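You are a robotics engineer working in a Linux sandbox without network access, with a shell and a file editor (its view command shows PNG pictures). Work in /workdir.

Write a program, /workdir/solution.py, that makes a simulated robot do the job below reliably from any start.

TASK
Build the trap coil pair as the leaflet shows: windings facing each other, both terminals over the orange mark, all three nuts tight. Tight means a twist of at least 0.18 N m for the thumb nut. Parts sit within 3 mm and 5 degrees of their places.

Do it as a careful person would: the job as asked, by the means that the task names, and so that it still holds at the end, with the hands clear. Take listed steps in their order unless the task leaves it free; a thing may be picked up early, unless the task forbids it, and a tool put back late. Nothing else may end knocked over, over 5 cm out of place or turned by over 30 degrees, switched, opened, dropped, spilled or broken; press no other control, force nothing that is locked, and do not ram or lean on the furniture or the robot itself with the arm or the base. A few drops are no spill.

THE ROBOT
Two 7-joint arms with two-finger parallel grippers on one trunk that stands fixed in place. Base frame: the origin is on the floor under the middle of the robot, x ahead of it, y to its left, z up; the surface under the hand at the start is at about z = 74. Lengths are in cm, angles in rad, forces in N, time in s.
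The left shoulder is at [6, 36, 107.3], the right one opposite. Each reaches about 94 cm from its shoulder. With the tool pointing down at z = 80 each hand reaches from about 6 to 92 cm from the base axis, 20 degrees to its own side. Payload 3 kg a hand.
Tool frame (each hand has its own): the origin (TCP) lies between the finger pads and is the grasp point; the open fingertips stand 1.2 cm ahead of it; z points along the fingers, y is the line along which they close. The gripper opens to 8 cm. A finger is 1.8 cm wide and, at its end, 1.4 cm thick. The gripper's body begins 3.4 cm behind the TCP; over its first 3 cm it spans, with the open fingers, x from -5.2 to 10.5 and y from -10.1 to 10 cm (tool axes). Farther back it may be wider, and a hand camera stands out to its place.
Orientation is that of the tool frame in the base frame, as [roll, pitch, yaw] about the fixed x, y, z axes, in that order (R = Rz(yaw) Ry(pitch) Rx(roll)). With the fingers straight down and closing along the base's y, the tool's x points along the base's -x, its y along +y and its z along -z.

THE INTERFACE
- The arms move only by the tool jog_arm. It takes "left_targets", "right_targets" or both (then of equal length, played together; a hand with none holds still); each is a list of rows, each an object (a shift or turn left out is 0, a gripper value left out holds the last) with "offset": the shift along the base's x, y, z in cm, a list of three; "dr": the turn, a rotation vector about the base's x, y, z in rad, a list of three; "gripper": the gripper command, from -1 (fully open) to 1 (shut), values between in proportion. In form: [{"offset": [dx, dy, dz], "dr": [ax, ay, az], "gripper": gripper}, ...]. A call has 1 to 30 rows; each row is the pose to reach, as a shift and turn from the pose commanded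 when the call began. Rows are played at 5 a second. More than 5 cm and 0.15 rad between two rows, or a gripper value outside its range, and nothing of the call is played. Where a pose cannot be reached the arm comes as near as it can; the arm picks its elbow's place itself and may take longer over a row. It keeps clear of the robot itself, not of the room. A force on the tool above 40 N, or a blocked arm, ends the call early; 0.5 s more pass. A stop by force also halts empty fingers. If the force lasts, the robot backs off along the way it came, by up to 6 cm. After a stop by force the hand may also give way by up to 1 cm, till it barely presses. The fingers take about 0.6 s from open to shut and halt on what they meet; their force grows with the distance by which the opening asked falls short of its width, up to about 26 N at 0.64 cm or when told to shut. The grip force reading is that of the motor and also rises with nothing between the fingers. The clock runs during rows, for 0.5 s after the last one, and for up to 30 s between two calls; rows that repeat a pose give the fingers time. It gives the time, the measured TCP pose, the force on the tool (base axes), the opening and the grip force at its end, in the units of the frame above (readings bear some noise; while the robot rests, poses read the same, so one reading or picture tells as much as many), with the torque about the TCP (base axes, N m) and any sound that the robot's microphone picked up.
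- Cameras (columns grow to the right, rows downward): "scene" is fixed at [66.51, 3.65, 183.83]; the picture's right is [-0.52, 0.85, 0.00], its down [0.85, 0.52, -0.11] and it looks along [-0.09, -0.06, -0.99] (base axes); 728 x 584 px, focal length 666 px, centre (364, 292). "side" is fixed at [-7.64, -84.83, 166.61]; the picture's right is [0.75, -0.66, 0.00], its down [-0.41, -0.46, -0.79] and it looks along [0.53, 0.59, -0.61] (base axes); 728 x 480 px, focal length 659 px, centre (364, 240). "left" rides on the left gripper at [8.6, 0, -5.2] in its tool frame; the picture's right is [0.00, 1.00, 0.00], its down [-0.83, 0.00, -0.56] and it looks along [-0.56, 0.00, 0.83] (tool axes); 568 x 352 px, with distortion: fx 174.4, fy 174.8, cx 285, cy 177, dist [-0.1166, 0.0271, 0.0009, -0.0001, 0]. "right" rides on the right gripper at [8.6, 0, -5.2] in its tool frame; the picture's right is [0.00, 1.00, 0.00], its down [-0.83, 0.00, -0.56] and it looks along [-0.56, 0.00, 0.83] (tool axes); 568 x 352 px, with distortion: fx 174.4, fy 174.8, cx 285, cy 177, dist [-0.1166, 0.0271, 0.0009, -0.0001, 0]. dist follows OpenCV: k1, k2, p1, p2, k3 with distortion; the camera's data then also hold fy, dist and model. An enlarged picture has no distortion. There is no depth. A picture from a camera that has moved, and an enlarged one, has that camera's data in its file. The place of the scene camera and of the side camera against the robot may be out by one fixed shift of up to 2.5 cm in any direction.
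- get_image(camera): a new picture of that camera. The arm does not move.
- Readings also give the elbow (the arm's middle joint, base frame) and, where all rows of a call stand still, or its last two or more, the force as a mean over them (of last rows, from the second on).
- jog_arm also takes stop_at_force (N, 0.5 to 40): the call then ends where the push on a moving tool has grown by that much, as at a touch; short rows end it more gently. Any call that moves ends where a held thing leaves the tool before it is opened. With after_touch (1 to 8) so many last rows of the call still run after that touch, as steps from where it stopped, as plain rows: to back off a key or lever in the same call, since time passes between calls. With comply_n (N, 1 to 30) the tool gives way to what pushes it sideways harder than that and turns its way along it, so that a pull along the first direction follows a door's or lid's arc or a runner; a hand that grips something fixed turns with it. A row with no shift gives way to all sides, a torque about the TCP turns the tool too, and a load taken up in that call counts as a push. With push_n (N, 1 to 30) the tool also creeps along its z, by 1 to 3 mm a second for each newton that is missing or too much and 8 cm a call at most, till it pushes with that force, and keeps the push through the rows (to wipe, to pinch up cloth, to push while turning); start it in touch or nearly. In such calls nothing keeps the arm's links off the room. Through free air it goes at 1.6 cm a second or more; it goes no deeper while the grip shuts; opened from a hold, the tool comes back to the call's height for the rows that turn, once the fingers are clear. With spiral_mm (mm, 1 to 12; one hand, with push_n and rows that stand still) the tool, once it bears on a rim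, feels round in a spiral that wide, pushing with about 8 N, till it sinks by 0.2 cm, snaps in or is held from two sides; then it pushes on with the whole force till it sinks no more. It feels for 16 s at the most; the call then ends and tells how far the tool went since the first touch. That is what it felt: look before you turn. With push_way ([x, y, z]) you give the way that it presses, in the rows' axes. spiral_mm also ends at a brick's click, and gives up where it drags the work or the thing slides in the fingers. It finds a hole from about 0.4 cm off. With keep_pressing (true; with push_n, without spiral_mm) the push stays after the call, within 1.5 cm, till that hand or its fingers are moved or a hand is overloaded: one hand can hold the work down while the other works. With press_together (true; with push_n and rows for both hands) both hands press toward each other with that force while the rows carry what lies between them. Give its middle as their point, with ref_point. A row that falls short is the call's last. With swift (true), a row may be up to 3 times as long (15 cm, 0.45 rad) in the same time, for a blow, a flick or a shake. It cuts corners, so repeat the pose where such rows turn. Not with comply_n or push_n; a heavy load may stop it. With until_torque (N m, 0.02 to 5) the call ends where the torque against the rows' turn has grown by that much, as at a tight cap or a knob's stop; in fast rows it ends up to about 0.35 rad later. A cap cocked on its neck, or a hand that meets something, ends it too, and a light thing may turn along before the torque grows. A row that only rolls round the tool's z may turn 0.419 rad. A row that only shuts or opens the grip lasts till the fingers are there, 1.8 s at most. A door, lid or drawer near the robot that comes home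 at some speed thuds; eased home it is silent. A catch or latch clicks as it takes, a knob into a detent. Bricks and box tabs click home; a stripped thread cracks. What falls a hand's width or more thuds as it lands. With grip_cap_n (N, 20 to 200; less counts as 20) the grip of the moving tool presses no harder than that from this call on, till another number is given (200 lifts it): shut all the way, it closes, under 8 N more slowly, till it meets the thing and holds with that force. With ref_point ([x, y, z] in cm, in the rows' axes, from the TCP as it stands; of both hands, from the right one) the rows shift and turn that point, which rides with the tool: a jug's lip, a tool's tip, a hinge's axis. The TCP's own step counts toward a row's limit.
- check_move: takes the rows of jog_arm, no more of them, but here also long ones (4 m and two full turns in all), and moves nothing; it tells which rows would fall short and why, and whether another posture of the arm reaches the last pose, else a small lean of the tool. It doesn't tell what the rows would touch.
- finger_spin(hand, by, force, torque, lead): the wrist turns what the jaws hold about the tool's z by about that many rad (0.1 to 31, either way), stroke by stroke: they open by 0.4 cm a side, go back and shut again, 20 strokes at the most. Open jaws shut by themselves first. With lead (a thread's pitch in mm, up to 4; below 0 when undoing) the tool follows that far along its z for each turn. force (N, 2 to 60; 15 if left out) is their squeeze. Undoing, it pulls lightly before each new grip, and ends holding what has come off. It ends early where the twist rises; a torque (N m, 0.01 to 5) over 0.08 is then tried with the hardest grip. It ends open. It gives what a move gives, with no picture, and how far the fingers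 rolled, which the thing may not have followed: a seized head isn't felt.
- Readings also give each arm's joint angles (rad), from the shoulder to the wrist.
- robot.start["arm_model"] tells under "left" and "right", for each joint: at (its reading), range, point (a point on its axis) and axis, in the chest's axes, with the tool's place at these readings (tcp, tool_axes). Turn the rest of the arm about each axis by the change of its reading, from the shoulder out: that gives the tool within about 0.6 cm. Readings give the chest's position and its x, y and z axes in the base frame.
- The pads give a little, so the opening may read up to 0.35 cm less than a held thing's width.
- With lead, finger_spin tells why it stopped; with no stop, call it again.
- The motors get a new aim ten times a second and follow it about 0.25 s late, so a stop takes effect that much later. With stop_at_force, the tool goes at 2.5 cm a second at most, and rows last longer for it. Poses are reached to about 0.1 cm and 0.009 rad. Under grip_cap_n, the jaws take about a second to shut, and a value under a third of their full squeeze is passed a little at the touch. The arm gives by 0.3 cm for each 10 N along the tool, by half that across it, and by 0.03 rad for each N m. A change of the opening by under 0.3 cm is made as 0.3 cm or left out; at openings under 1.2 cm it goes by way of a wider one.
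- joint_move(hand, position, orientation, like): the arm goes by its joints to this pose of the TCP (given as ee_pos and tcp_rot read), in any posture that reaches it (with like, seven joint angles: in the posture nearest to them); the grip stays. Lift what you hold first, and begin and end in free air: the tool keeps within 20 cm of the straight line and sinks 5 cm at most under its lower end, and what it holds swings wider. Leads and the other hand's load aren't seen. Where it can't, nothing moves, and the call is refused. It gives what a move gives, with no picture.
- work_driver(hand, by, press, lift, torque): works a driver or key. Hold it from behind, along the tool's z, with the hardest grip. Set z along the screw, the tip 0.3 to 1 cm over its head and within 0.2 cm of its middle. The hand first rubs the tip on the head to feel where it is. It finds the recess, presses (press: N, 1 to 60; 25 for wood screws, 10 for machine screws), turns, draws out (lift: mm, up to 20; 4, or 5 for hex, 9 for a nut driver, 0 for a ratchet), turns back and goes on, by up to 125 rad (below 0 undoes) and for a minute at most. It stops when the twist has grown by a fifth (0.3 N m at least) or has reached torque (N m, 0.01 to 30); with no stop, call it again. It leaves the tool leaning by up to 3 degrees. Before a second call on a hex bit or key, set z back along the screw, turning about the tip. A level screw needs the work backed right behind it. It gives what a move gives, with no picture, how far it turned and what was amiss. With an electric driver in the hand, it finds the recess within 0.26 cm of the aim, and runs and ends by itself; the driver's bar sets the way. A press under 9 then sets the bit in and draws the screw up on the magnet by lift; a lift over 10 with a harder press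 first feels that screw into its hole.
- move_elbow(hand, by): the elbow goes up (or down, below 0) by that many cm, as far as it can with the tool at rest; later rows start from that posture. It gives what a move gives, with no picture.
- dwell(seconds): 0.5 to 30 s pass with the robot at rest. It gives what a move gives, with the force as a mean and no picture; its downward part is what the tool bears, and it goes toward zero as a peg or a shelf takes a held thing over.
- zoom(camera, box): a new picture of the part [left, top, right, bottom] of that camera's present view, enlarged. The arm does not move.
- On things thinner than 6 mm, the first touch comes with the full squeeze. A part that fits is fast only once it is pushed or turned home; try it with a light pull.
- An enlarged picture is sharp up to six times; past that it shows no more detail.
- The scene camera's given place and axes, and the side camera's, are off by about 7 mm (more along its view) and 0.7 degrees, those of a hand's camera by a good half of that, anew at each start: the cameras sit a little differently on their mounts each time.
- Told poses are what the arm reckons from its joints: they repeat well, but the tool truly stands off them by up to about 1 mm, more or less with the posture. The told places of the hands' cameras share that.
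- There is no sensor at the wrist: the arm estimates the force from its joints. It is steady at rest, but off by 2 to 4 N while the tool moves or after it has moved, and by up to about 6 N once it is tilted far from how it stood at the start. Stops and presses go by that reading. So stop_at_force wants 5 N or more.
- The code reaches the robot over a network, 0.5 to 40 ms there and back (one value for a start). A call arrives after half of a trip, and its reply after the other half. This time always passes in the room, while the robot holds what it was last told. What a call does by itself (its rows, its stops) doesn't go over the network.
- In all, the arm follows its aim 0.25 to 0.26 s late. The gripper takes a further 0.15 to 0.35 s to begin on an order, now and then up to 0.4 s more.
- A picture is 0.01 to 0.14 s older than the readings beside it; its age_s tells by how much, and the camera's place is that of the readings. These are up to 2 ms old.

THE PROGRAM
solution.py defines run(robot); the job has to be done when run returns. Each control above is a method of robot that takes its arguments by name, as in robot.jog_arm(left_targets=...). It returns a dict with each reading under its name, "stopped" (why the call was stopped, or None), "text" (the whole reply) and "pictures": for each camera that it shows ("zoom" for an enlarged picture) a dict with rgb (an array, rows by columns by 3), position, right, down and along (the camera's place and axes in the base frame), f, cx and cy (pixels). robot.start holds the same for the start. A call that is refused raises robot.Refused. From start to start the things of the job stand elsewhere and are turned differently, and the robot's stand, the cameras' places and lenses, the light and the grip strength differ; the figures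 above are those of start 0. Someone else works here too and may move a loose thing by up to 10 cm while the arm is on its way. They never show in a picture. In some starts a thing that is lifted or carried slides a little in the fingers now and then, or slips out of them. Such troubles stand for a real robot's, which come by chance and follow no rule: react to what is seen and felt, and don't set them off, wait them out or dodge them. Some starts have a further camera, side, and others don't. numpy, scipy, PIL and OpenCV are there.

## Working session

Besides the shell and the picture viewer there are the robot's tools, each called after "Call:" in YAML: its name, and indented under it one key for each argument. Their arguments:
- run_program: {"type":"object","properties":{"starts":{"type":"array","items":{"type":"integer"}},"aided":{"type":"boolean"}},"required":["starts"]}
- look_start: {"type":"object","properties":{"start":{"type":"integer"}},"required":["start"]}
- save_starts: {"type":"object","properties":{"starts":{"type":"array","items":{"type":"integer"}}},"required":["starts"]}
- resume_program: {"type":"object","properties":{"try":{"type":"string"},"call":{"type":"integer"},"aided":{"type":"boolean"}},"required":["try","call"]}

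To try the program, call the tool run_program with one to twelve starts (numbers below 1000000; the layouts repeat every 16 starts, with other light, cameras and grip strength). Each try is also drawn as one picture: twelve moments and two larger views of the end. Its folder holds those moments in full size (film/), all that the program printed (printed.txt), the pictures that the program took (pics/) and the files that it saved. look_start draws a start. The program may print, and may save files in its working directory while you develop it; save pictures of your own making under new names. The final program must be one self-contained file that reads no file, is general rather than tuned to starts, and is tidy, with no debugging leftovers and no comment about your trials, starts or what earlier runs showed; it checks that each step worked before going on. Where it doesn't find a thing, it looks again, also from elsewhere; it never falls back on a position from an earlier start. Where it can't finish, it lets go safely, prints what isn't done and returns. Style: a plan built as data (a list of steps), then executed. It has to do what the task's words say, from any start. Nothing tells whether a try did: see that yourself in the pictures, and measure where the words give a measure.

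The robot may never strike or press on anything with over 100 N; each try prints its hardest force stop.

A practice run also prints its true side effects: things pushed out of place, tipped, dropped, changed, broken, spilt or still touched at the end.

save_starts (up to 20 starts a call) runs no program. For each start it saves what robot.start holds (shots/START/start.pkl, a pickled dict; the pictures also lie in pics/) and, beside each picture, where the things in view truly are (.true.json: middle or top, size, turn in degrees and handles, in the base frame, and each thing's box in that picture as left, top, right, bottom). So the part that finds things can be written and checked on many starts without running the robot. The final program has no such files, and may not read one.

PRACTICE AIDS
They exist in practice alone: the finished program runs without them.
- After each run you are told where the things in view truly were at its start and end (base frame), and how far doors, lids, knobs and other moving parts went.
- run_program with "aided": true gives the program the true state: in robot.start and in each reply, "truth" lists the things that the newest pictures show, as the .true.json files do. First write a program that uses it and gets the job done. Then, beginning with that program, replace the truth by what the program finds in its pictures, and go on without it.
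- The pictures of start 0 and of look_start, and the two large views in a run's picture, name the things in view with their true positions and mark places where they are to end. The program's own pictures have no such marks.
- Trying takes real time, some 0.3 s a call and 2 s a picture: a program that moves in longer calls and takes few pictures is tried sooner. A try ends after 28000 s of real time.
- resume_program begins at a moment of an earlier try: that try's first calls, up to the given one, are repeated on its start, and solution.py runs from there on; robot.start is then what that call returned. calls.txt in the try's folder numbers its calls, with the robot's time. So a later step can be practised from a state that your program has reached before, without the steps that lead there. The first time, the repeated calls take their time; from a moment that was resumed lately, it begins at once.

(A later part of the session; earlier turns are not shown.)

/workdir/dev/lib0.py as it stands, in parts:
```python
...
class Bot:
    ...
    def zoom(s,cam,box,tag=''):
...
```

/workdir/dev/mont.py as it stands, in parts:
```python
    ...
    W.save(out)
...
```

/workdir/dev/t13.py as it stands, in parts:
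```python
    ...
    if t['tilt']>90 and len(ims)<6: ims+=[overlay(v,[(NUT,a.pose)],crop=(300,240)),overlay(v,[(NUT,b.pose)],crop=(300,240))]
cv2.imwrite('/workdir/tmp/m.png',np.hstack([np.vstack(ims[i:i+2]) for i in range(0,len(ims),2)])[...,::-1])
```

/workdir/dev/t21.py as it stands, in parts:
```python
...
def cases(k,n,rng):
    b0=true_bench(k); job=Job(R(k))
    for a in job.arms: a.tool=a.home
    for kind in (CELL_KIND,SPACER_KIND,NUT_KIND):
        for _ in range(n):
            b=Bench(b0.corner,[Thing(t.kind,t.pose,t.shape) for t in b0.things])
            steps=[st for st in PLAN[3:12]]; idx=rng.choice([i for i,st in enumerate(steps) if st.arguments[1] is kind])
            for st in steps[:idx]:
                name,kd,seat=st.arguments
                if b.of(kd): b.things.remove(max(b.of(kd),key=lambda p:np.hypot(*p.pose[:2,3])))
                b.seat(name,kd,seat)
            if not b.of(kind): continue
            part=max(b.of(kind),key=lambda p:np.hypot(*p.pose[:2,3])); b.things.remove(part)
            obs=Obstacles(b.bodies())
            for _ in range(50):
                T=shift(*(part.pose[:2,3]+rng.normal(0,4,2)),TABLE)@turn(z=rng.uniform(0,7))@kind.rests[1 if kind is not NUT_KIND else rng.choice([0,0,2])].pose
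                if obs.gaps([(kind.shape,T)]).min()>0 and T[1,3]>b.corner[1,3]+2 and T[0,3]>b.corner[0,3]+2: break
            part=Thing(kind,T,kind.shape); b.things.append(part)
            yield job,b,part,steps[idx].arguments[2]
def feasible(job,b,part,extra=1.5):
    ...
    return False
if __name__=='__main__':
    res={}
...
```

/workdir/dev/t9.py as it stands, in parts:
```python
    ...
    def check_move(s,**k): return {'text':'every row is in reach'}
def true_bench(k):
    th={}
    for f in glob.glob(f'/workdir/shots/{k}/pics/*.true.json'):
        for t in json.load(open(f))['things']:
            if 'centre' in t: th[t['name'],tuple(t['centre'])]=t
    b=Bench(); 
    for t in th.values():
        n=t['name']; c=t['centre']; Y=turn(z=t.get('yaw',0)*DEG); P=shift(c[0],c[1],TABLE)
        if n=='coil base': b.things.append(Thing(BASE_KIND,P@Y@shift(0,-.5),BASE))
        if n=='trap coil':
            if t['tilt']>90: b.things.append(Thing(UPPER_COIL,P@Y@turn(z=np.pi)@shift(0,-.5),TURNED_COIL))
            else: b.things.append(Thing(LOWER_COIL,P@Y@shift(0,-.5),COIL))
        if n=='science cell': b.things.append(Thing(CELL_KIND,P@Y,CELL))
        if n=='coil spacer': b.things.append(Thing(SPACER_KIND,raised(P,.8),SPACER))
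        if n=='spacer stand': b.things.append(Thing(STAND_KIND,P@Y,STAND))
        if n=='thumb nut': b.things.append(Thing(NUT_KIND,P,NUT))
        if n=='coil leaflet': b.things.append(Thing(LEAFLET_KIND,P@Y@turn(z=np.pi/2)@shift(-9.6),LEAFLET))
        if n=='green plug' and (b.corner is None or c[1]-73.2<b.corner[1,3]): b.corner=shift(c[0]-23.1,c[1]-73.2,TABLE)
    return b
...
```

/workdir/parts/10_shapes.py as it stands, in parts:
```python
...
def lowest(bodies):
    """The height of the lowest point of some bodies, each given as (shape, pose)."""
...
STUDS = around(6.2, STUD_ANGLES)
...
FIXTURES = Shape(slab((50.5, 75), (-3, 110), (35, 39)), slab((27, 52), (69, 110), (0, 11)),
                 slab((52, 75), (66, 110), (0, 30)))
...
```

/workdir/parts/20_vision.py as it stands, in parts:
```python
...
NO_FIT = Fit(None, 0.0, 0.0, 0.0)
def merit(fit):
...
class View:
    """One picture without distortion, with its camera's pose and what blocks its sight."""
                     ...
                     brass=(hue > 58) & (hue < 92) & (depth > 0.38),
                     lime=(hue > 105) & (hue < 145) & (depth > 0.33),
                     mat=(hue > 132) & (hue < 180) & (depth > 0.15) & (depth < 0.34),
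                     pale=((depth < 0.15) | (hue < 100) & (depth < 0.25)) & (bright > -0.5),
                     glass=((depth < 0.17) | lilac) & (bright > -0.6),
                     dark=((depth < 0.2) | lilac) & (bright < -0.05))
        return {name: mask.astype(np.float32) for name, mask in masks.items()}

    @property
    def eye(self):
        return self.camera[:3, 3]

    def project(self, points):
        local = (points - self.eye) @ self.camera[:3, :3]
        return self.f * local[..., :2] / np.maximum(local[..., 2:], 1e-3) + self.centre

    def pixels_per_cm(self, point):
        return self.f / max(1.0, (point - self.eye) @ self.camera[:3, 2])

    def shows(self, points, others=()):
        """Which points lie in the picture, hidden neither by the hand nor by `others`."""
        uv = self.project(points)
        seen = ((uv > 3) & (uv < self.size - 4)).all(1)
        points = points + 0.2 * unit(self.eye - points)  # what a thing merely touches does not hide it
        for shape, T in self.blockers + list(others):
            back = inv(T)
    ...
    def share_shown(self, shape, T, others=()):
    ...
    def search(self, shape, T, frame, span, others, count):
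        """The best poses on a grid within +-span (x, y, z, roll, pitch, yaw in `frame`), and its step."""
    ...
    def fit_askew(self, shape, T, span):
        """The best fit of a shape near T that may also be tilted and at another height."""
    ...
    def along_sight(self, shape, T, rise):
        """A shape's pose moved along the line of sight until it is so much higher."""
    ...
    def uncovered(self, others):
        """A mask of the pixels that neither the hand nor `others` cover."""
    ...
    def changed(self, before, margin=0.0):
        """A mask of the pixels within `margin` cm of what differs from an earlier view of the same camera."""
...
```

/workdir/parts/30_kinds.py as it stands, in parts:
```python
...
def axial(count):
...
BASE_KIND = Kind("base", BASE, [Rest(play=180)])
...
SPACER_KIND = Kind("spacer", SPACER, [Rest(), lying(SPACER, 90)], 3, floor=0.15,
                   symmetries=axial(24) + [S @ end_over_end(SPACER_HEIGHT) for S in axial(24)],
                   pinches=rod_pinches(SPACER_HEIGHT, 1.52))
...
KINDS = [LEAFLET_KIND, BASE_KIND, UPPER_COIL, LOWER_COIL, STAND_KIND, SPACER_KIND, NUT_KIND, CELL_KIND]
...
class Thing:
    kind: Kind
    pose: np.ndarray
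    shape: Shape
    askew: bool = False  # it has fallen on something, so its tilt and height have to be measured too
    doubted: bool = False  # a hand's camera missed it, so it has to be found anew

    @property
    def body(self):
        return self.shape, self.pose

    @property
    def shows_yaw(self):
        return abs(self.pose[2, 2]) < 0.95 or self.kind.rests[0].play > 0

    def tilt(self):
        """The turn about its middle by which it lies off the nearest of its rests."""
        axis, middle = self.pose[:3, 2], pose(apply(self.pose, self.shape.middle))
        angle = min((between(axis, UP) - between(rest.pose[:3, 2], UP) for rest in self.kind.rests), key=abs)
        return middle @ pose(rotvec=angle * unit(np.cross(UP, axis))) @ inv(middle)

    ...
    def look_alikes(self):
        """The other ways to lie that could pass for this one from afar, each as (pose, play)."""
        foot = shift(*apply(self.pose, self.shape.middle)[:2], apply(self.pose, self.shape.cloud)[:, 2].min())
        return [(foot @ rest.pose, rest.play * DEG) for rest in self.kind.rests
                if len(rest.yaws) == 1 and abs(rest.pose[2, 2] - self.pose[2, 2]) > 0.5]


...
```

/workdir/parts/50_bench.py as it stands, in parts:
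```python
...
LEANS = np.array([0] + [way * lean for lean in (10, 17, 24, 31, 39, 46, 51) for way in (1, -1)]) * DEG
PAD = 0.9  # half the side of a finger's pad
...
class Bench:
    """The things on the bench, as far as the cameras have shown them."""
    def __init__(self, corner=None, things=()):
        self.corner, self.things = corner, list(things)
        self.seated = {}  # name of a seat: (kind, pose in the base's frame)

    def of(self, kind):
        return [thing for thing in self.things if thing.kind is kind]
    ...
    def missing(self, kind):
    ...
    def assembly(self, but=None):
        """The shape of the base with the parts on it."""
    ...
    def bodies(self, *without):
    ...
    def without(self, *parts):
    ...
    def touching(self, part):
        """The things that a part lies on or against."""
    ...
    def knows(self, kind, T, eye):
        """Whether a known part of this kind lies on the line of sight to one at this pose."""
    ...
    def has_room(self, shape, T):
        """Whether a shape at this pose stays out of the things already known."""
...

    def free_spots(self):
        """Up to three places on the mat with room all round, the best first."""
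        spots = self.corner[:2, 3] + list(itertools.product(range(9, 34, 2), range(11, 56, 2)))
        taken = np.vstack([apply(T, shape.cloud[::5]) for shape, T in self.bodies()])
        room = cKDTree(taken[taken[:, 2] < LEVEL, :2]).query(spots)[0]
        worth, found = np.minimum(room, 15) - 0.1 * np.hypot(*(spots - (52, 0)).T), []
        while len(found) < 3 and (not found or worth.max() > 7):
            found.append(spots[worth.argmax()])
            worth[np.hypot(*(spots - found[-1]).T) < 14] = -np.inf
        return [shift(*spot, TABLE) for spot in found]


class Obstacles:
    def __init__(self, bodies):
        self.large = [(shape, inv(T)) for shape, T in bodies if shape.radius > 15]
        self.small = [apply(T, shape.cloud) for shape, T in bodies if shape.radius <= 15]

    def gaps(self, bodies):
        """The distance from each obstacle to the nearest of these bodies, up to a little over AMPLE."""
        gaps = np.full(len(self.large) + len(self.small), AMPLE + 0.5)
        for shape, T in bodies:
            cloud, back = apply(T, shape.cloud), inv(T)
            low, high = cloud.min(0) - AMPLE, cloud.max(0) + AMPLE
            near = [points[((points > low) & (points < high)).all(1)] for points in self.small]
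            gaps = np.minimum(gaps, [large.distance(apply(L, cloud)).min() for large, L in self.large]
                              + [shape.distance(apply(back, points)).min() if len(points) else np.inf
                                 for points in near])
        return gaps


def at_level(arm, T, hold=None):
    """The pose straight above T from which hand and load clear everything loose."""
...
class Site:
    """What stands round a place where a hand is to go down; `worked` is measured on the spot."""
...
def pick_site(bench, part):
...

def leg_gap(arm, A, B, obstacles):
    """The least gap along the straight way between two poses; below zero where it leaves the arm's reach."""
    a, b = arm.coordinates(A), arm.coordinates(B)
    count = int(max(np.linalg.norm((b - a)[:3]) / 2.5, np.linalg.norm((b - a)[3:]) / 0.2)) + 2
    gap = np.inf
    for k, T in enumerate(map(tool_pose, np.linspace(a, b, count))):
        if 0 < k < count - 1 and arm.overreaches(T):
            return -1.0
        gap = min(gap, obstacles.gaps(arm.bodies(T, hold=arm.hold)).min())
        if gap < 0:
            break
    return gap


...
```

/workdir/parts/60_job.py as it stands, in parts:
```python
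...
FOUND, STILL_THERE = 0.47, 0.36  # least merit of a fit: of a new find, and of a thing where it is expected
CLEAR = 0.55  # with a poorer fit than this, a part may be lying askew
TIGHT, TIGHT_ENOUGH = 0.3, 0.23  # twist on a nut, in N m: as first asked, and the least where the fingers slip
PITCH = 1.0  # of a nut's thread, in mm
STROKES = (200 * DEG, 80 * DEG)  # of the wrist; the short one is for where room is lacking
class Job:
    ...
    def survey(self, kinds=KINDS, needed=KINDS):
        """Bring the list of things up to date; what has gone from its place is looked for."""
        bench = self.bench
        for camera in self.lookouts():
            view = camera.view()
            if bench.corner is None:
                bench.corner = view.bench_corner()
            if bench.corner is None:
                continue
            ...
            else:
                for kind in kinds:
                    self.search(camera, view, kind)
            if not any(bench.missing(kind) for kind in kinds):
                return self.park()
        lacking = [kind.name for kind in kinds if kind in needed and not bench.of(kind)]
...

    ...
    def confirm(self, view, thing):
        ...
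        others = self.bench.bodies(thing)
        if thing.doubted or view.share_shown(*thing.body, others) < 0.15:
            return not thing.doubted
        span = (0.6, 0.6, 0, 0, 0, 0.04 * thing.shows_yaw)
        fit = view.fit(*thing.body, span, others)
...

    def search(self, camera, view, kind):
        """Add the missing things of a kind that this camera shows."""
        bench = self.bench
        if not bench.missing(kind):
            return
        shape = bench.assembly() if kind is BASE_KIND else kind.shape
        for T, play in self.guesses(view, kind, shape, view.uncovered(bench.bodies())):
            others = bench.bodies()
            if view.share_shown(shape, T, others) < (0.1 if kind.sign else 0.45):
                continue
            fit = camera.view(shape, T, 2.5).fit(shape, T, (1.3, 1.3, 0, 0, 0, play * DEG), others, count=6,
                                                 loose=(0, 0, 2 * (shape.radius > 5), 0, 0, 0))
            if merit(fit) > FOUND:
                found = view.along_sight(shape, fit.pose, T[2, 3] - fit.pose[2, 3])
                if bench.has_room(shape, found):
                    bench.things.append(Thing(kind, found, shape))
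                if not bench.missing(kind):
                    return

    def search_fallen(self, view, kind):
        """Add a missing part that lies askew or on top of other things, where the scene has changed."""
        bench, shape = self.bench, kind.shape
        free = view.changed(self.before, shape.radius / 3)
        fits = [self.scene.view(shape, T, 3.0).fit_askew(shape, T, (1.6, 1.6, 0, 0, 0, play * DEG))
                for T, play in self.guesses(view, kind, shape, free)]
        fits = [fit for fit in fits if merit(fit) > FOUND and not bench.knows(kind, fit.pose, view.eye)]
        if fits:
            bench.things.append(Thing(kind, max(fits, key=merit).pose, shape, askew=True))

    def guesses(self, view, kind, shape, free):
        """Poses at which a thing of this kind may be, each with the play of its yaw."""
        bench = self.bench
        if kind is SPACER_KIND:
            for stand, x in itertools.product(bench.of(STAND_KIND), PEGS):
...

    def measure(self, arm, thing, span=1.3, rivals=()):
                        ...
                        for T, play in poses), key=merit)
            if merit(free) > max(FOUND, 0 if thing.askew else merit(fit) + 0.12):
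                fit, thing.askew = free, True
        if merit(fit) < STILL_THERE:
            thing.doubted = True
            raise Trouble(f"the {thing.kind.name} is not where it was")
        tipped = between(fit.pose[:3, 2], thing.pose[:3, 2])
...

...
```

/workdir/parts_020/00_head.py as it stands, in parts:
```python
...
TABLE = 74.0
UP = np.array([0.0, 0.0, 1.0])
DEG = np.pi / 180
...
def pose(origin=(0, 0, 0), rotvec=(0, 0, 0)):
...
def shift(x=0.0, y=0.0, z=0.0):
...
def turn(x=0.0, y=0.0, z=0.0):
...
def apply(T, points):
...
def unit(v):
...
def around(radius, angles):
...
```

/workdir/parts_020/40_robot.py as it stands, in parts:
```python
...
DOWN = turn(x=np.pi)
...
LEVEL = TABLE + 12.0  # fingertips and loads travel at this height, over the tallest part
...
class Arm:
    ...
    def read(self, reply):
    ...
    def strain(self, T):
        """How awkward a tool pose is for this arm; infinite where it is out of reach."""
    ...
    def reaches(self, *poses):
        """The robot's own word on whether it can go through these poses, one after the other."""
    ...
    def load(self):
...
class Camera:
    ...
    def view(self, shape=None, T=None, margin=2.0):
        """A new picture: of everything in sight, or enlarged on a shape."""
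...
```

```bash
cd /workdir && cp -r parts parts_021 && cat > dev/sub.py <<'EOF'
J='/workdir/parts/60_job.py'; V='/workdir/parts/20_vision.py'; K='/workdir/parts/30_kinds.py'; B='/workdir/parts/50_bench.py'
S='/workdir/parts/10_shapes.py'; R='/workdir/parts/40_robot.py'; P='/workdir/parts/70_plan.py'; H='/workdir/parts/00_head.py'
def sub(f, a, b):
    s=open(f).read(); assert s.count(a)==1,(f,a,s.count(a)); open(f,'w').write(s.replace(a,b))
def between(f, a, b, new):
    s=open(f).read(); assert s.count(a)==1,(f,a,s.count(a)); i=s.index(a); j=s.index(b,i+1); open(f,'w').write(s[:i]+new+s[j:])
EOF
cd dev && python - <<'EOF'
from sub import *
sub(J,'''CLEAR = 0.55  # with a poorer fit than this, a part may be lying askew
''','''CLEAR = 0.55  # with a poorer fit than this, a part may be lying askew
DOUBT = 0.12  # what a fit's merit is marked down by for being askew, or for each time it proved wrong
''')
sub(J,'''        for kind in kinds:
            if bench.missing(kind) and kind.pinches and self.before:
                self.search_fallen(view, kind)
''','')
sub(J,'''        if thing.doubted or view.share_shown(*thing.body, others) < 0.15:
            return not thing.doubted
''','''        if thing in self.bench.refuted or view.share_shown(*thing.body, others) < 0.15:
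            return thing not in self.bench.refuted
''')
between(J,'    def search(self, camera, view, kind):','    def guesses(','''    def search(self, camera, view, kind):
        """Add the missing things of a kind that this camera shows, the clearest first."""
        bench = self.bench
        if not bench.missing(kind):
            return
        finds = list(self.find_resting(camera, view, kind))
        if kind.pinches and camera is self.scene and self.before:
            finds += self.find_fallen(view, kind)
        finds = [(worth - DOUBT * sum(map(thing.resembles, bench.refuted)), thing) for worth, thing in finds]
        for worth, thing in sorted(finds, key=lambda find: DOUBT * find[1].askew - find[0]):
            if worth > FOUND and bench.missing(kind) and not bench.knows(kind, thing.pose, view.eye):
                if thing.askew or bench.has_room(*thing.body):
                    bench.things.append(thing)

    def find_resting(self, camera, view, kind):
        """Things of a kind that may be at rest on the bench, each after the merit of its fit."""
        shape, others = self.bench.assembly() if kind is BASE_KIND else kind.shape, self.bench.bodies()
        for T, play in self.guesses(view, kind, shape, view.uncovered(others)):
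            if view.share_shown(shape, T, others) > (0.1 if kind.sign else 0.45):
                fit = camera.view(shape, T, 2.5).fit(shape, T, (1.3, 1.3, 0, 0, 0, play * DEG), others, count=6,
                                                     loose=(0, 0, 2 * (shape.radius > 5), 0, 0, 0))
                if fit is not NO_FIT:
                    yield merit(fit), Thing(kind, view.along_sight(shape, fit.pose, T[2, 3] - fit.pose[2, 3]), shape)

    def find_fallen(self, view, kind):
        """Parts of a kind that may lie askew or on top of other things, where the scene has changed."""
        shape = kind.shape
        for T, play in self.guesses(view, kind, shape, view.changed(self.before, shape.radius / 3)):
            fit = self.scene.view(shape, T, 3.0).fit_askew(shape, T, (1.6, 1.6, 0, 0, 0, play * DEG))
            if fit is not NO_FIT:
                yield merit(fit), Thing(kind, fit.pose, shape, askew=True)

''')
sub(J,'merit(fit) + 0.12):','merit(fit) + DOUBT):')
sub(J,'''            thing.doubted = True
''','''            self.bench.refuted.append(thing)
''')
sub(K,'''    doubted: bool = False  # a hand's camera missed it, so it has to be found anew
''','')
sub(K,'''    def tilt(self):
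''','''    @property
    def middle(self):
        return apply(self.pose, self.shape.middle)

    def resembles(self, other):
        return (self.kind is other.kind and np.linalg.norm(self.middle - other.middle) < 1.0
                and between(self.pose[:3, 2], other.pose[:3, 2]) < 20 * DEG)

    def tilt(self):
''')
sub(K,'axis, middle = self.pose[:3, 2], pose(apply(self.pose, self.shape.middle))','axis, middle = self.pose[:3, 2], pose(self.middle)')
sub(K,'foot = shift(*apply(self.pose, self.shape.middle)[:2], apply(self.pose, self.shape.cloud)[:, 2].min())','foot = shift(*self.middle[:2], lowest([self.body]))')
sub(B,'''        self.seated = {}  # name of a seat: (kind, pose in the base's frame)
''','''        self.seated = {}  # name of a seat: (kind, pose in the base's frame)
        self.refuted = []  # things that a hand's camera did not find where they were taken to be
''')
between(B,'    def free_spots(self):','class Obstacles:','''    def room(self, spots):
        """The level distance from each spot to the nearest thing."""
        taken = np.vstack([apply(T, shape.cloud[::5]) for shape, T in self.bodies()])
        return cKDTree(taken[taken[:, 2] < LEVEL, :2]).query(spots)[0]

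    def free_spots(self):
        """Up to three places on the mat with room all round, the best first."""
        spots = self.corner[:2, 3] + list(itertools.product(range(9, 34, 2), range(11, 56, 2)))
        worth, found = np.minimum(self.room(spots), 15) - 0.1 * np.hypot(*(spots - (52, 0)).T), []
        while len(found) < 3 and (not found or worth.max() > 7):
            found.append(spots[worth.argmax()])
            worth[np.hypot(*(spots - found[-1]).T) < 14] = -np.inf
        return [shift(*spot, TABLE) for spot in found]


''')
sub(B,'''def leg_gap(''','''def clear_shoves(bench, part):
    """The shifts by which a part can slide into more room without meeting anything, the best first."""
    rest, shifts = bench.without(part), np.vstack([around(length, np.arange(24) * 15 * DEG) for length in (3, 6)])
    others, spots = Obstacles(rest.bodies()), part.middle[:2] + shifts
    room = np.minimum(rest.room(spots), (spots - bench.corner[:2, 3]).min(1))
    needed = np.minimum(0.3, others.gaps([part.body]) - 0.1)
    for k in np.argsort(-room):
        passed = [(part.shape, shift(*shifts[k] * share) @ part.pose) for share in np.linspace(0.2, 1, 5)]
        if room[k] > 4 and (others.gaps(passed) > needed).all():
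            yield np.append(shifts[k], 0)


def best_shove(bench, arms, part):
    """How shut fingers can shove a part into the open: the arm, and the poses from and to which it goes."""
    site, lane = pick_site(bench, part), Site(bench.without(part), *bench.touching(part))
    points = apply(part.pose, part.shape.cloud) - part.middle
    for step in clear_shoves(bench, part):
        way, options = unit(step), []
        for arm, S, lean in itertools.product(arms, axial(4), LEANS[[0, 5, 6]]):
            behind = (points @ way).min() - 1.7 - 0.6 * abs(S[1, 0])
            tips = part.middle + behind * way + (points[:, 2].min() + 0.35 + PAD * abs(np.sin(lean))) * UP
            first = pose(tips) @ turn(z=np.arctan2(way[1], way[0])) @ S @ DOWN @ turn(y=lean) @ shift(z=-1.2)
            last = shift(*step + 0.8 * way) @ first
            if np.isfinite(cost := arm.strain(first) + arm.strain(last)):
                options.append((cost + site.cost(arm, first, 0) + lane.cost(arm, last, 0), arm, first, last))
        for cost, arm, first, last in sorted(options, key=lambda option: option[0]):
            if np.isfinite(cost) and arm.reaches(at_level(arm, first), first, last):
                return arm, first, last
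    return None


def leg_gap(''')
EOF
cat > t24.py <<'EOF'
from t21 import *
def fix(b):
    for k,(stud) in enumerate(STUDS,1):
        st=[t for t in b.of(SPACER_KIND) if abs(t.pose[2,2])>.9]
        if st and f'spacer {k}' not in b.seated and any(abs(t.pose[2,2])<.9 for t in b.of(SPACER_KIND)):
            b.things.remove(st[0]); b.seat(f'spacer {k}',SPACER_KIND,shift(*stud,2.0))
res={}
for k in map(int,sys.argv[1:]):
    for job,b,part,seat in cases(k,8,np.random.default_rng(k)):
        fix(b); r=[feasible(job,b,part)]; m=part.middle.round(1); t=time.time(); way=[]
        for _ in range(3):
            if not r[-1] and (s:=best_shove(b,job.arms,part)):
                d=s[2][:3,3]-s[1][:3,3]; part.pose=shift(*d-.8*unit(d))@part.pose; way.append(d[:2].round(1).tolist())
            r.append(r[-1] or feasible(job,b,part))
        res.setdefault(part.kind.name,[]).append(r)
        if not r[0]: print(k,part.kind.name,m,np.array(r,int),way,f'{time.time()-t:.0f}s',sorted((round(float(Obstacles([t.body]).gaps([part.body])[0]),1),t.kind.name) for t in b.things if t is not part)[:2],flush=True)
for n,r in res.items(): print(n,len(r),np.mean(r,0))
EOF
(python t24.py 0 2 4 6 8 10 12 14 > ../tmp/a.txt 2>&1 &); timeout 560 python t24.py 1 3 5 7 9 11 13 15 > ../tmp/b.txt 2>&1; sleep 5; cat ../tmp/a.txt ../tmp/b.txt | cut -c1-170
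```

```text
0 spacer [73.4 27.4 74.8] [0 0 0 0] [] 2s [(1.1, 'spacer stand'), (2.0, 'base')]
0 spacer [70.9 15.1 74.8] [0 1 1 1] [[3.4, 5.9]] 0s [(1.6, 'leaflet'), (2.0, 'base')]
0 nut [ 78.1 -25.8  74.7] [0 0 0 0] [] 4s [(2.0, 'base'), (2.0, 'leaflet')]
0 nut [ 88.6 -30.3  74.7] [0 0 0 0] [] 2s [(2.0, 'base'), (2.0, 'leaflet')]
6 spacer [65.6 15.9 74.8] [0 1 1 1] [[-5.9, -3.4]] 0s [(2.0, 'base'), (2.0, 'nut')]
6 spacer [77.3 16.1 74.8] [0 1 1 1] [[5.9, -3.4]] 0s [(2.0, 'base'), (2.0, 'nut')]
8 nut [ 87.3 -22.3  74.7] [0 0 0 0] [[2.7, 2.7], [3.7, 1.0]] 1s [(2.0, 'base'), (2.0, 'nut')]
10 spacer [76.5 14.  74.8] [0 0 0 0] [] 1s [(0.7, 'leaflet'), (2.0, 'base')]
10 spacer [68.8 23.3 74.8] [0 0 0 0] [] 1s [(1.3, 'spacer stand'), (2.0, 'base')]
10 spacer [73.2  9.6 74.8] [0 1 1 1] [[-1.8, -6.6]] 0s [(1.7, 'spacer stand'), (2.0, 'base')]
10 nut [ 47.5 -11.6  74.7] [0 1 1 1] [[0.0, -6.8]] 3s [(2.0, 'base'), (2.0, 'leaflet')]
12 spacer [74.7 33.7 74.8] [0 0 0 0] [] 2s [(0.8, 'leaflet'), (2.0, 'base')]
12 spacer [62.  17.1 74.8] [0 0 0 0] [] 6s [(0.2, 'base'), (1.6, 'spacer stand')]
12 spacer [71.2 12.8 74.8] [0 0 0 0] [] 1s [(0.6, 'base'), (2.0, 'leaflet')]
12 spacer [72.9 27.6 74.8] [0 0 0 0] [[1.8, 6.6]] 1s [(1.4, 'leaflet'), (2.0, 'base')]
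cell 64 [1. 1. 1. 1.]
spacer 64 [0.828 0.891 0.891 0.891]
nut 64 [0.938 0.953 0.953 0.953]
1 spacer [81.5 20.3 74.8] [0 0 0 0] [[5.9, -3.4], [3.3, 1.9]] 1s [(2.0, 'base'), (2.0, 'nut')]
3 cell [ 57.6 -19.7  75.4] [0 1 1 1] [[3.7, -1.0]] 1s [(1.9, 'upper coil'), (2.0, 'base')]
3 spacer [70.7 19.5 74.8] [0 1 1 1] [[-6.6, 1.8]] 0s [(2.0, 'base'), (2.0, 'nut')]
3 spacer [65.4  7.4 74.8] [0 1 1 1] [[-1.8, 6.6]] 2s [(2.0, 'base'), (2.0, 'nut')]
5 spacer [75.3 10.5 74.8] [0 0 0 0] [] 5s [(0.3, 'spacer stand'), (2.0, 'base')]
5 spacer [85.5 18.3 74.8] [0 1 1 1] [[3.3, -1.9]] 0s [(2.0, 'base'), (2.0, 'nut')]
5 spacer [83.1 19.4 74.8] [0 0 0 0] [[3.7, -1.0]] 1s [(2.0, 'base'), (2.0, 'nut')]
7 spacer [73.  28.7 74.8] [0 0 0 0] [] 1s [(2.0, 'base'), (2.0, 'nut')]
7 spacer [72.2 27.3 74.8] [0 0 0 0] [] 1s [(2.0, 'base'), (2.0, 'nut')]
9 spacer [59.8 21.3 74.8] [0 0 0 0] [] 8s [(0.4, 'spacer stand'), (2.0, 'base')]
11 cell [63.3 -0.7 75.4] [0 1 1 1] [[4.8, 4.8]] 0s [(2.0, 'base'), (2.0, 'nut')]
15 spacer [71.1 20.8 74.8] [0 0 0 0] [] 3s [(1.4, 'spacer stand'), (2.0, 'base')]
15 spacer [73.6 23.9 74.8] [0 0 0 0] [] 2s [(2.0, 'base'), (2.0, 'nut')]
cell 64 [0.969 1.    1.    1.   ]
spacer 64 [0.828 0.875 0.875 0.875]
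nut 64 [1. 1. 1. 1.]
```

```bash
cd /workdir/dev && cat > t25.py <<'EOF'
from t21 import *
exec(open('t24.py').read().split('res={}')[0].split('\n',1)[1])
def draw(b,part,txt):
    s=7; im=np.full((int(44*s),int(50*s),3),235,np.uint8); m=part.middle
    def uv(p): return np.column_stack([(m[1]+25-p[:,1])*s,(m[0]+22-p[:,0])*s]).round().astype(np.int32)
    for shape,T in b.bodies():
        for pr,L,_ in shape.pieces:
            p=apply(T@L,pr.cloud); p=p[p[:,2]<TABLE+(30 if shape is FIXTURES else 14)]
            if len(p)>2:
                h=p[:,2].max()-TABLE; c=(255,0,0) if T is part.pose else (int(200-min(h,14)*12),)*3
                cv2.fillConvexPoly(im,cv2.convexHull(uv(p)),c)
    cv2.putText(im,txt,(3,14),0,.45,(0,0,200),1); return cv2.copyMakeBorder(im,1,1,1,1,0)
if __name__=='__main__':
    ims=[]; bad=[]
    for k in map(int,sys.argv[1:]):
        for job,b,part,seat in cases(k,8,np.random.default_rng(k)):
            fix(b)
            if not feasible(job,b,part):
                n=len(list(clear_shoves(b,part))); bad.append((k,b.corner,[(t.kind.name,t.pose) for t in b.things],b.things.index(part),[(n_,kd.name,T) for n_,(kd,T) in b.seated.items()]))
                ims.append(draw(b,part,f'{len(bad)-1}: L{k} {part.middle[:2].round(0)} clear {n}'))
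    pickle.dump(bad,open('/workdir/tmp/bad.pkl','wb'))
    while len(ims)%5: ims.append(ims[0]*0)
    cv2.imwrite('/workdir/tmp/m.png',np.vstack([np.hstack(ims[i:i+5]) for i in range(0,len(ims),5)])[...,::-1])
EOF
timeout 570 python t25.py 0 1 3 5 6 7 8 9 10 11 12 15
```

```text
(no output)
```

View /workdir/tmp/m.png

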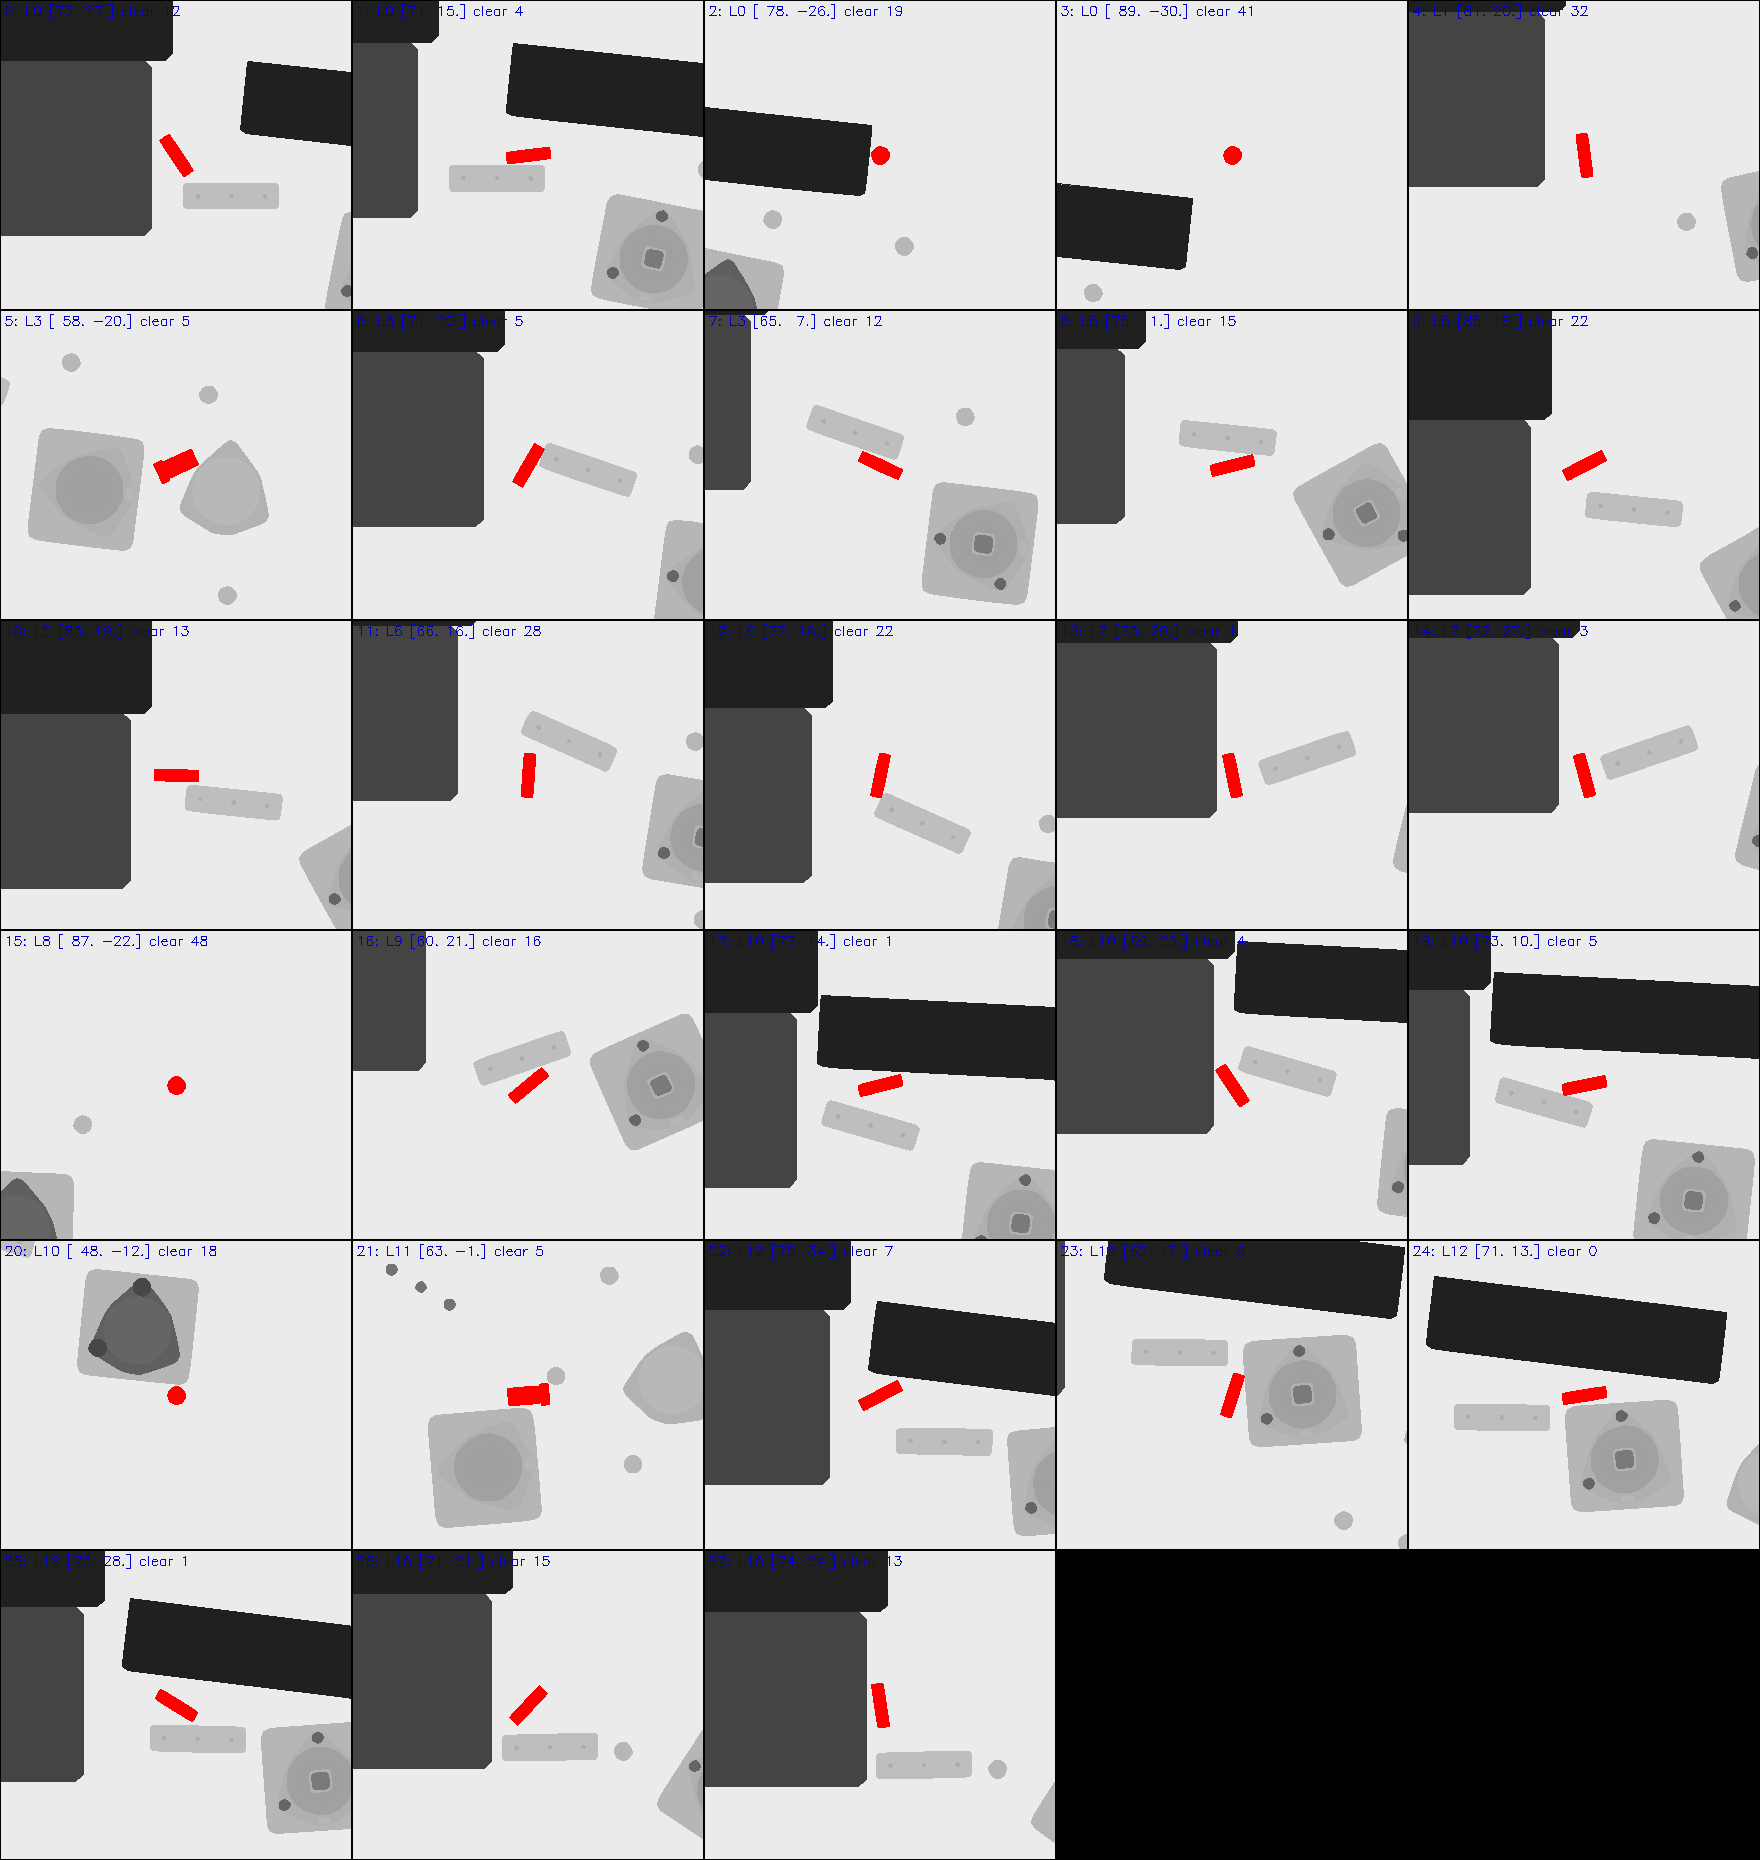

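```bash
cd /workdir && grep -h "DROP spacer" runs/020*/log.txt | cut -c1-170; sed -n '/SLIP/,/pick/p' runs/021_start55/log.txt | grep "search\|pick" | cut -c1-150 | head -5; cd dev; cat > t26.py <<'EOF'
from t9 import *
ims=[]
for f,k in (('021_start48',0),('021_start55',7)):
    g=sorted(glob.glob(f'/workdir/runs/{f}/dbg_*confirm*.pkl'))
    ps=sorted(glob.glob(f'/workdir/runs/{f}/dbg_*search_spacer*.pkl'))
    v,d=load(ps[-1]); C=d['others'][0][1]; print(C[:3,3], true_bench(k).corner[:3,3])
    # last full scene picture
    for p in sorted(glob.glob(f'/workdir/runs/{f}/pics/*zoom.json'))[::-1]:
        j=json.load(open(p))
        if j['f']<800 and j['position'][2]>150: break
    j['rgb']=cv2.imread(p[:-5]+'.png')[...,::-1].copy(); V=View(j,d['told'],d['mount'],d['mat'])
    im=V.rgb.copy()
    for x0,x1,y0,z in ((27,52,69,0),(27,52,69,11),(52,75,66,30),(52,75,66,0)):
        uv=V.project(apply(C,[(x1,y0,z),(x0,y0,z),(x0,100,z)])); cv2.polylines(im,[uv.round().astype(np.int32)],False,(255,0,0) if z else (0,255,255),1)
    ims.append(im)
cv2.imwrite('/workdir/tmp/m.png',np.hstack(ims)[...,::-1])
EOF
python t26.py
```

```text
[420] DROP spacer near [84.99 10.51] now [80.8, 16.4, 77.9]y-64.0t0 [83.0, 12.1, 77.9]y-64.0t0 [85.0, 10.5, 77.9]y-64.0t0
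[509] DROP spacer near [87.11  9.57] now [80.8, 16.4, 77.9]y-64.0t0 [77.6, -7.3, 79.1]y-82.0t0 [87.4, 9.5, 77.1]y-63.0t0
[599] DROP spacer near [80.41 15.11] now [74.6, 12.7, 74.8]y-8.0t90 [77.6, -7.3, 79.1]y-82.0t0 [67.3, -4.0, 79.1]y-115.0t0
[222] DROP spacer base [47.72 10.18] now [47.7, 10.1, 78.6]y-121.0t0 [78.8, 14.7, 77.9]y-121.0t0 [76.3, 10.6, 77.9]y-121.0t0
[231] DROP spacer base [53.78 -6.2 ] now [51.7, -13.7, 75.9]y-9.0t112 [72.6, 5.1, 77.9]y-90.0t0 [72.6, 0.3, 77.9]y-90.0t0
[602] DROP spacer near [72.72  0.87] now [43.8, 17.0, 74.8]y-45.0t90 [60.8, -5.2, 79.1]y-92.0t0 [78.6, 1.1, 74.8]y-28.0t90
[193] DROP spacer near [69.97 12.69] now [75.8, 8.3, 74.8]y-64.0t90 [70.1, 11.0, 77.9]y-109.0t0 [68.5, 6.5, 77.9]y-109.0t0
[242] DROP spacer base [69.55 -9.95] now [74.0, 22.6, 77.9]y-71.0t0 [75.5, 18.0, 77.9]y-71.0t0 [69.5, -10.0, 78.6]y-71.0t0
[250] DROP spacer base [72.1  -0.54] now [72.9, 0.4, 79.1]y-60.0t0 [75.0, -12.9, 74.8]y98.0t90 [79.4, 6.1, 77.9]y-85.0t0
[243] DROP spacer near [65.05 28.28] now [65.1, 28.3, 77.1]y-71.0t0 [63.7, 22.2, 77.9]y-71.0t0 [65.2, 17.6, 77.9]y-71.0t0
[331] DROP spacer base [59.62  7.26] now [65.5, 4.9, 79.1]y-93.0t0 [63.7, 22.2, 77.9]y-71.0t0 [52.9, 14.3, 74.8]y-31.0t90
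[466] DROP spacer thing [47.19 -6.01] now [65.5, 4.9, 79.1]y-93.0t0 [54.8, 6.0, 79.1]y-96.0t0 [49.2, -0.8, 74.8]y-43.0t90
[273]  fit 073_search_spacer [76.6  12.22 74.8 ] [  0.    0.  108.5] d[-0.44 -1.3   0.  ] r[ 0.  0. -0.] e0.41 c0.78 s1.00 m0.36 0.0s
[273]  fit 074_search_spacer [75.51 18.07 74.8 ] [  0.    0.  108.5] d[-0.    0.01  0.  ] r[ 0.  0. -0.] e0.78 c0.98 s0.97 m0.77 0.1s
[273] pick left spacer [75.51 18.07 74.8 ] [  0.    0.  108.5] tool [75.51 18.07 80.6   0.   -0.    2.16]
[ 35.   -32.75  74.  ] [ 35. -38.  74.]
[ 40.   -32.75  74.  ] [ 40. -38.  74.]
```

View /workdir/tmp/m.png

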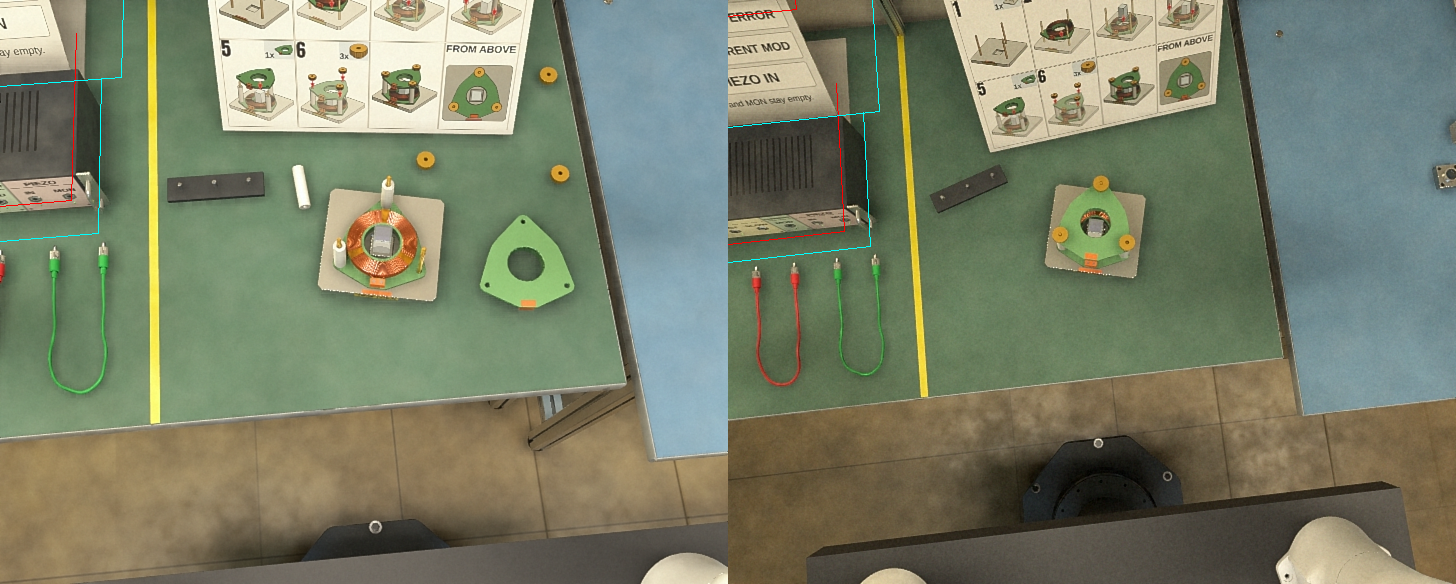

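```bash
cd /workdir/dev && cat > t27.py <<'EOF'
from dv import *
out={}
for d_ in sorted(glob.glob('/workdir/runs/017_*')+glob.glob('/workdir/runs/018_*')+glob.glob('/workdir/runs/021_*')):
    k=int(d_.split('start')[1])%16
    for f in sorted(glob.glob(d_+'/dbg_*lower_coil.pkl')):
        d=pickle.load(open(f,'rb'))
        if d['tool'] is not None and len(d['others'])==12 and not d['seated']:
            out[k]=d['others']+[('lower_coil',d['T'])]; break
print(sorted(out)); pickle.dump(out,open('/workdir/dev/benches.pkl','wb'))
EOF
python t27.py && python - <<'EOF'
from sub import *
between('t9.py','def true_bench(k):',"if __name__",'''def true_bench(k):
    K={k.name.replace(' ','_'):k for k in KINDS}; K['assembly']=BASE_KIND
    o=pickle.load(open('/workdir/dev/benches.pkl','rb'))[k]
    return Bench(o[0][1],[Thing(K[n],T,K[n].shape) for n,T in o[1:]])
''')
sub('t21.py',"part.pose[:2,3]+rng.normal(0,4,2)","part.pose[:2,3]+rng.normal(0,4.5 if kind is SPACER_KIND else 3,2)")
EOF
(python t24.py 0 2 4 6 8 10 12 14 > ../tmp/a.txt 2>&1 &); timeout 560 python t24.py 1 3 5 7 9 11 13 15 > ../tmp/b.txt 2>&1; sleep 15; cat ../tmp/a.txt ../tmp/b.txt | cut -c1-150
```

```text
[0, 1, 2, 3, 4, 5, 6, 7, 8, 9, 10, 11, 12, 13, 14, 15]
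0 cell [46.1  0.3 75.4] [0 1 1 1] [[-3.4, -5.9]] 3s [(2.0, 'base'), (2.0, 'leaflet')]
0 nut [ 82.2 -26.   74.7] [0 0 0 0] [] 3s [(2.0, 'base'), (2.0, 'leaflet')]
0 nut [72.5 -9.3 74.7] [0 0 0 0] [] 5s [(0.1, 'leaflet'), (2.0, 'base')]
0 nut [ 80.4 -24.5  74.7] [0 0 0 0] [] 2s [(2.0, 'base'), (2.0, 'leaflet')]
0 nut [ 76.7 -25.   74.7] [0 0 0 0] [] 2s [(1.7, 'leaflet'), (2.0, 'base')]
1 spacer [83.9  4.8 74.8] [0 0 0 0] [] 0s [(0.1, 'spacer stand'), (2.0, 'base')]
1 spacer [84.8 19.5 74.8] [0 1 1 1] [[-1.8, 6.6]] 0s [(2.0, 'base'), (2.0, 'leaflet')]
1 spacer [85.3  1.4 74.8] [0 0 0 0] [] 1s [(0.9, 'spacer stand'), (2.0, 'base')]
3 spacer [75.1 10.  74.8] [0 1 1 1] [[3.4, 5.9]] 1s [(1.8, 'leaflet'), (2.0, 'base')]
5 spacer [85.7 13.8 74.8] [0 0 0 0] [[0.0, 6.8], [0.0, 3.8], [3.3, -1.9]] 1s [(2.0, 'base'), (2.0, 'leaflet')]
5 spacer [83.5  9.6 74.8] [0 0 0 0] [] 0s [(0.8, 'spacer stand'), (2.0, 'base')]
7 spacer [87.2  9.8 74.8] [0 0 0 0] [] 0s [(1.1, 'leaflet'), (2.0, 'base')]
7 nut [73.4 -8.1 74.7] [0 0 0 0] [] 8s [(0.5, 'base'), (2.0, 'leaflet')]
9 spacer [61.6 16.1 74.8] [0 1 1 1] [[-5.9, 3.4]] 1s [(2.0, 'base'), (2.0, 'leaflet')]
11 spacer [87.5 22.6 74.8] [0 0 0 0] [] 1s [(1.8, 'leaflet'), (1.8, 'spacer stand')]
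cell 64 [1. 1. 1. 1.]
spacer 64 [0.859 0.906 0.906 0.906]
nut 64 [0.984 0.984 0.984 0.984]
```

```bash
cd /workdir/dev && sleep 200; cat ../tmp/a.txt | cut -c1-150 | tail -n +6; pgrep -f t24.py
```

```text
6 nut [ 47.5 -11.7  74.7] [0 0 0 0] [] 15s [(0.3, 'base'), (2.0, 'leaflet')]
6 nut [ 62.7 -10.3  74.7] [0 0 0 0] [] 2s [(0.0, 'base'), (2.0, 'leaflet')]
8 spacer [84.3  7.2 74.8] [0 0 0 0] [] 0s [(0.2, 'spacer stand'), (2.0, 'base')]
8 spacer [83.8  1.9 74.8] [0 0 0 0] [] 1s [(0.7, 'spacer stand'), (2.0, 'base')]
8 spacer [78.4 -1.2 74.8] [0 0 0 0] [] 2s [(0.6, 'base'), (2.0, 'leaflet')]
10 spacer [75.1 18.4 74.8] [0 0 0 0] [] 1s [(0.2, 'spacer stand'), (1.9, 'leaflet')]
10 spacer [74.7 23.7 74.8] [0 0 0 0] [] 2s [(0.5, 'spacer stand'), (1.3, 'leaflet')]
10 spacer [73.6  9.6 74.8] [0 1 1 1] [[-1.8, -6.6]] 0s [(2.0, 'base'), (2.0, 'leaflet')]
10 nut [48.1 -8.4 74.7] [0 0 0 0] [] 10s [(0.1, 'base'), (2.0, 'leaflet')]
12 spacer [70.8 14.8 74.8] [0 0 0 0] [] 1s [(0.0, 'base'), (0.5, 'spacer stand')]
12 spacer [73.5 27.3 74.8] [0 0 1 1] [[0.0, 6.8], [-1.8, 6.6]] 1s [(2.0, 'base'), (2.0, 'leaflet')]
14 spacer [83.5 13.1 74.8] [0 1 1 1] [[1.9, 3.3]] 0s [(2.0, 'base'), (2.0, 'leaflet')]
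14 nut [ 75.8 -15.5  74.7] [0 0 0 0] [] 6s [(0.3, 'base'), (2.0, 'leaflet')]
cell 64 [0.984 1.    1.    1.   ]
spacer 64 [0.859 0.891 0.906 0.906]
nut 64 [0.875 0.875 0.875 0.875]
```

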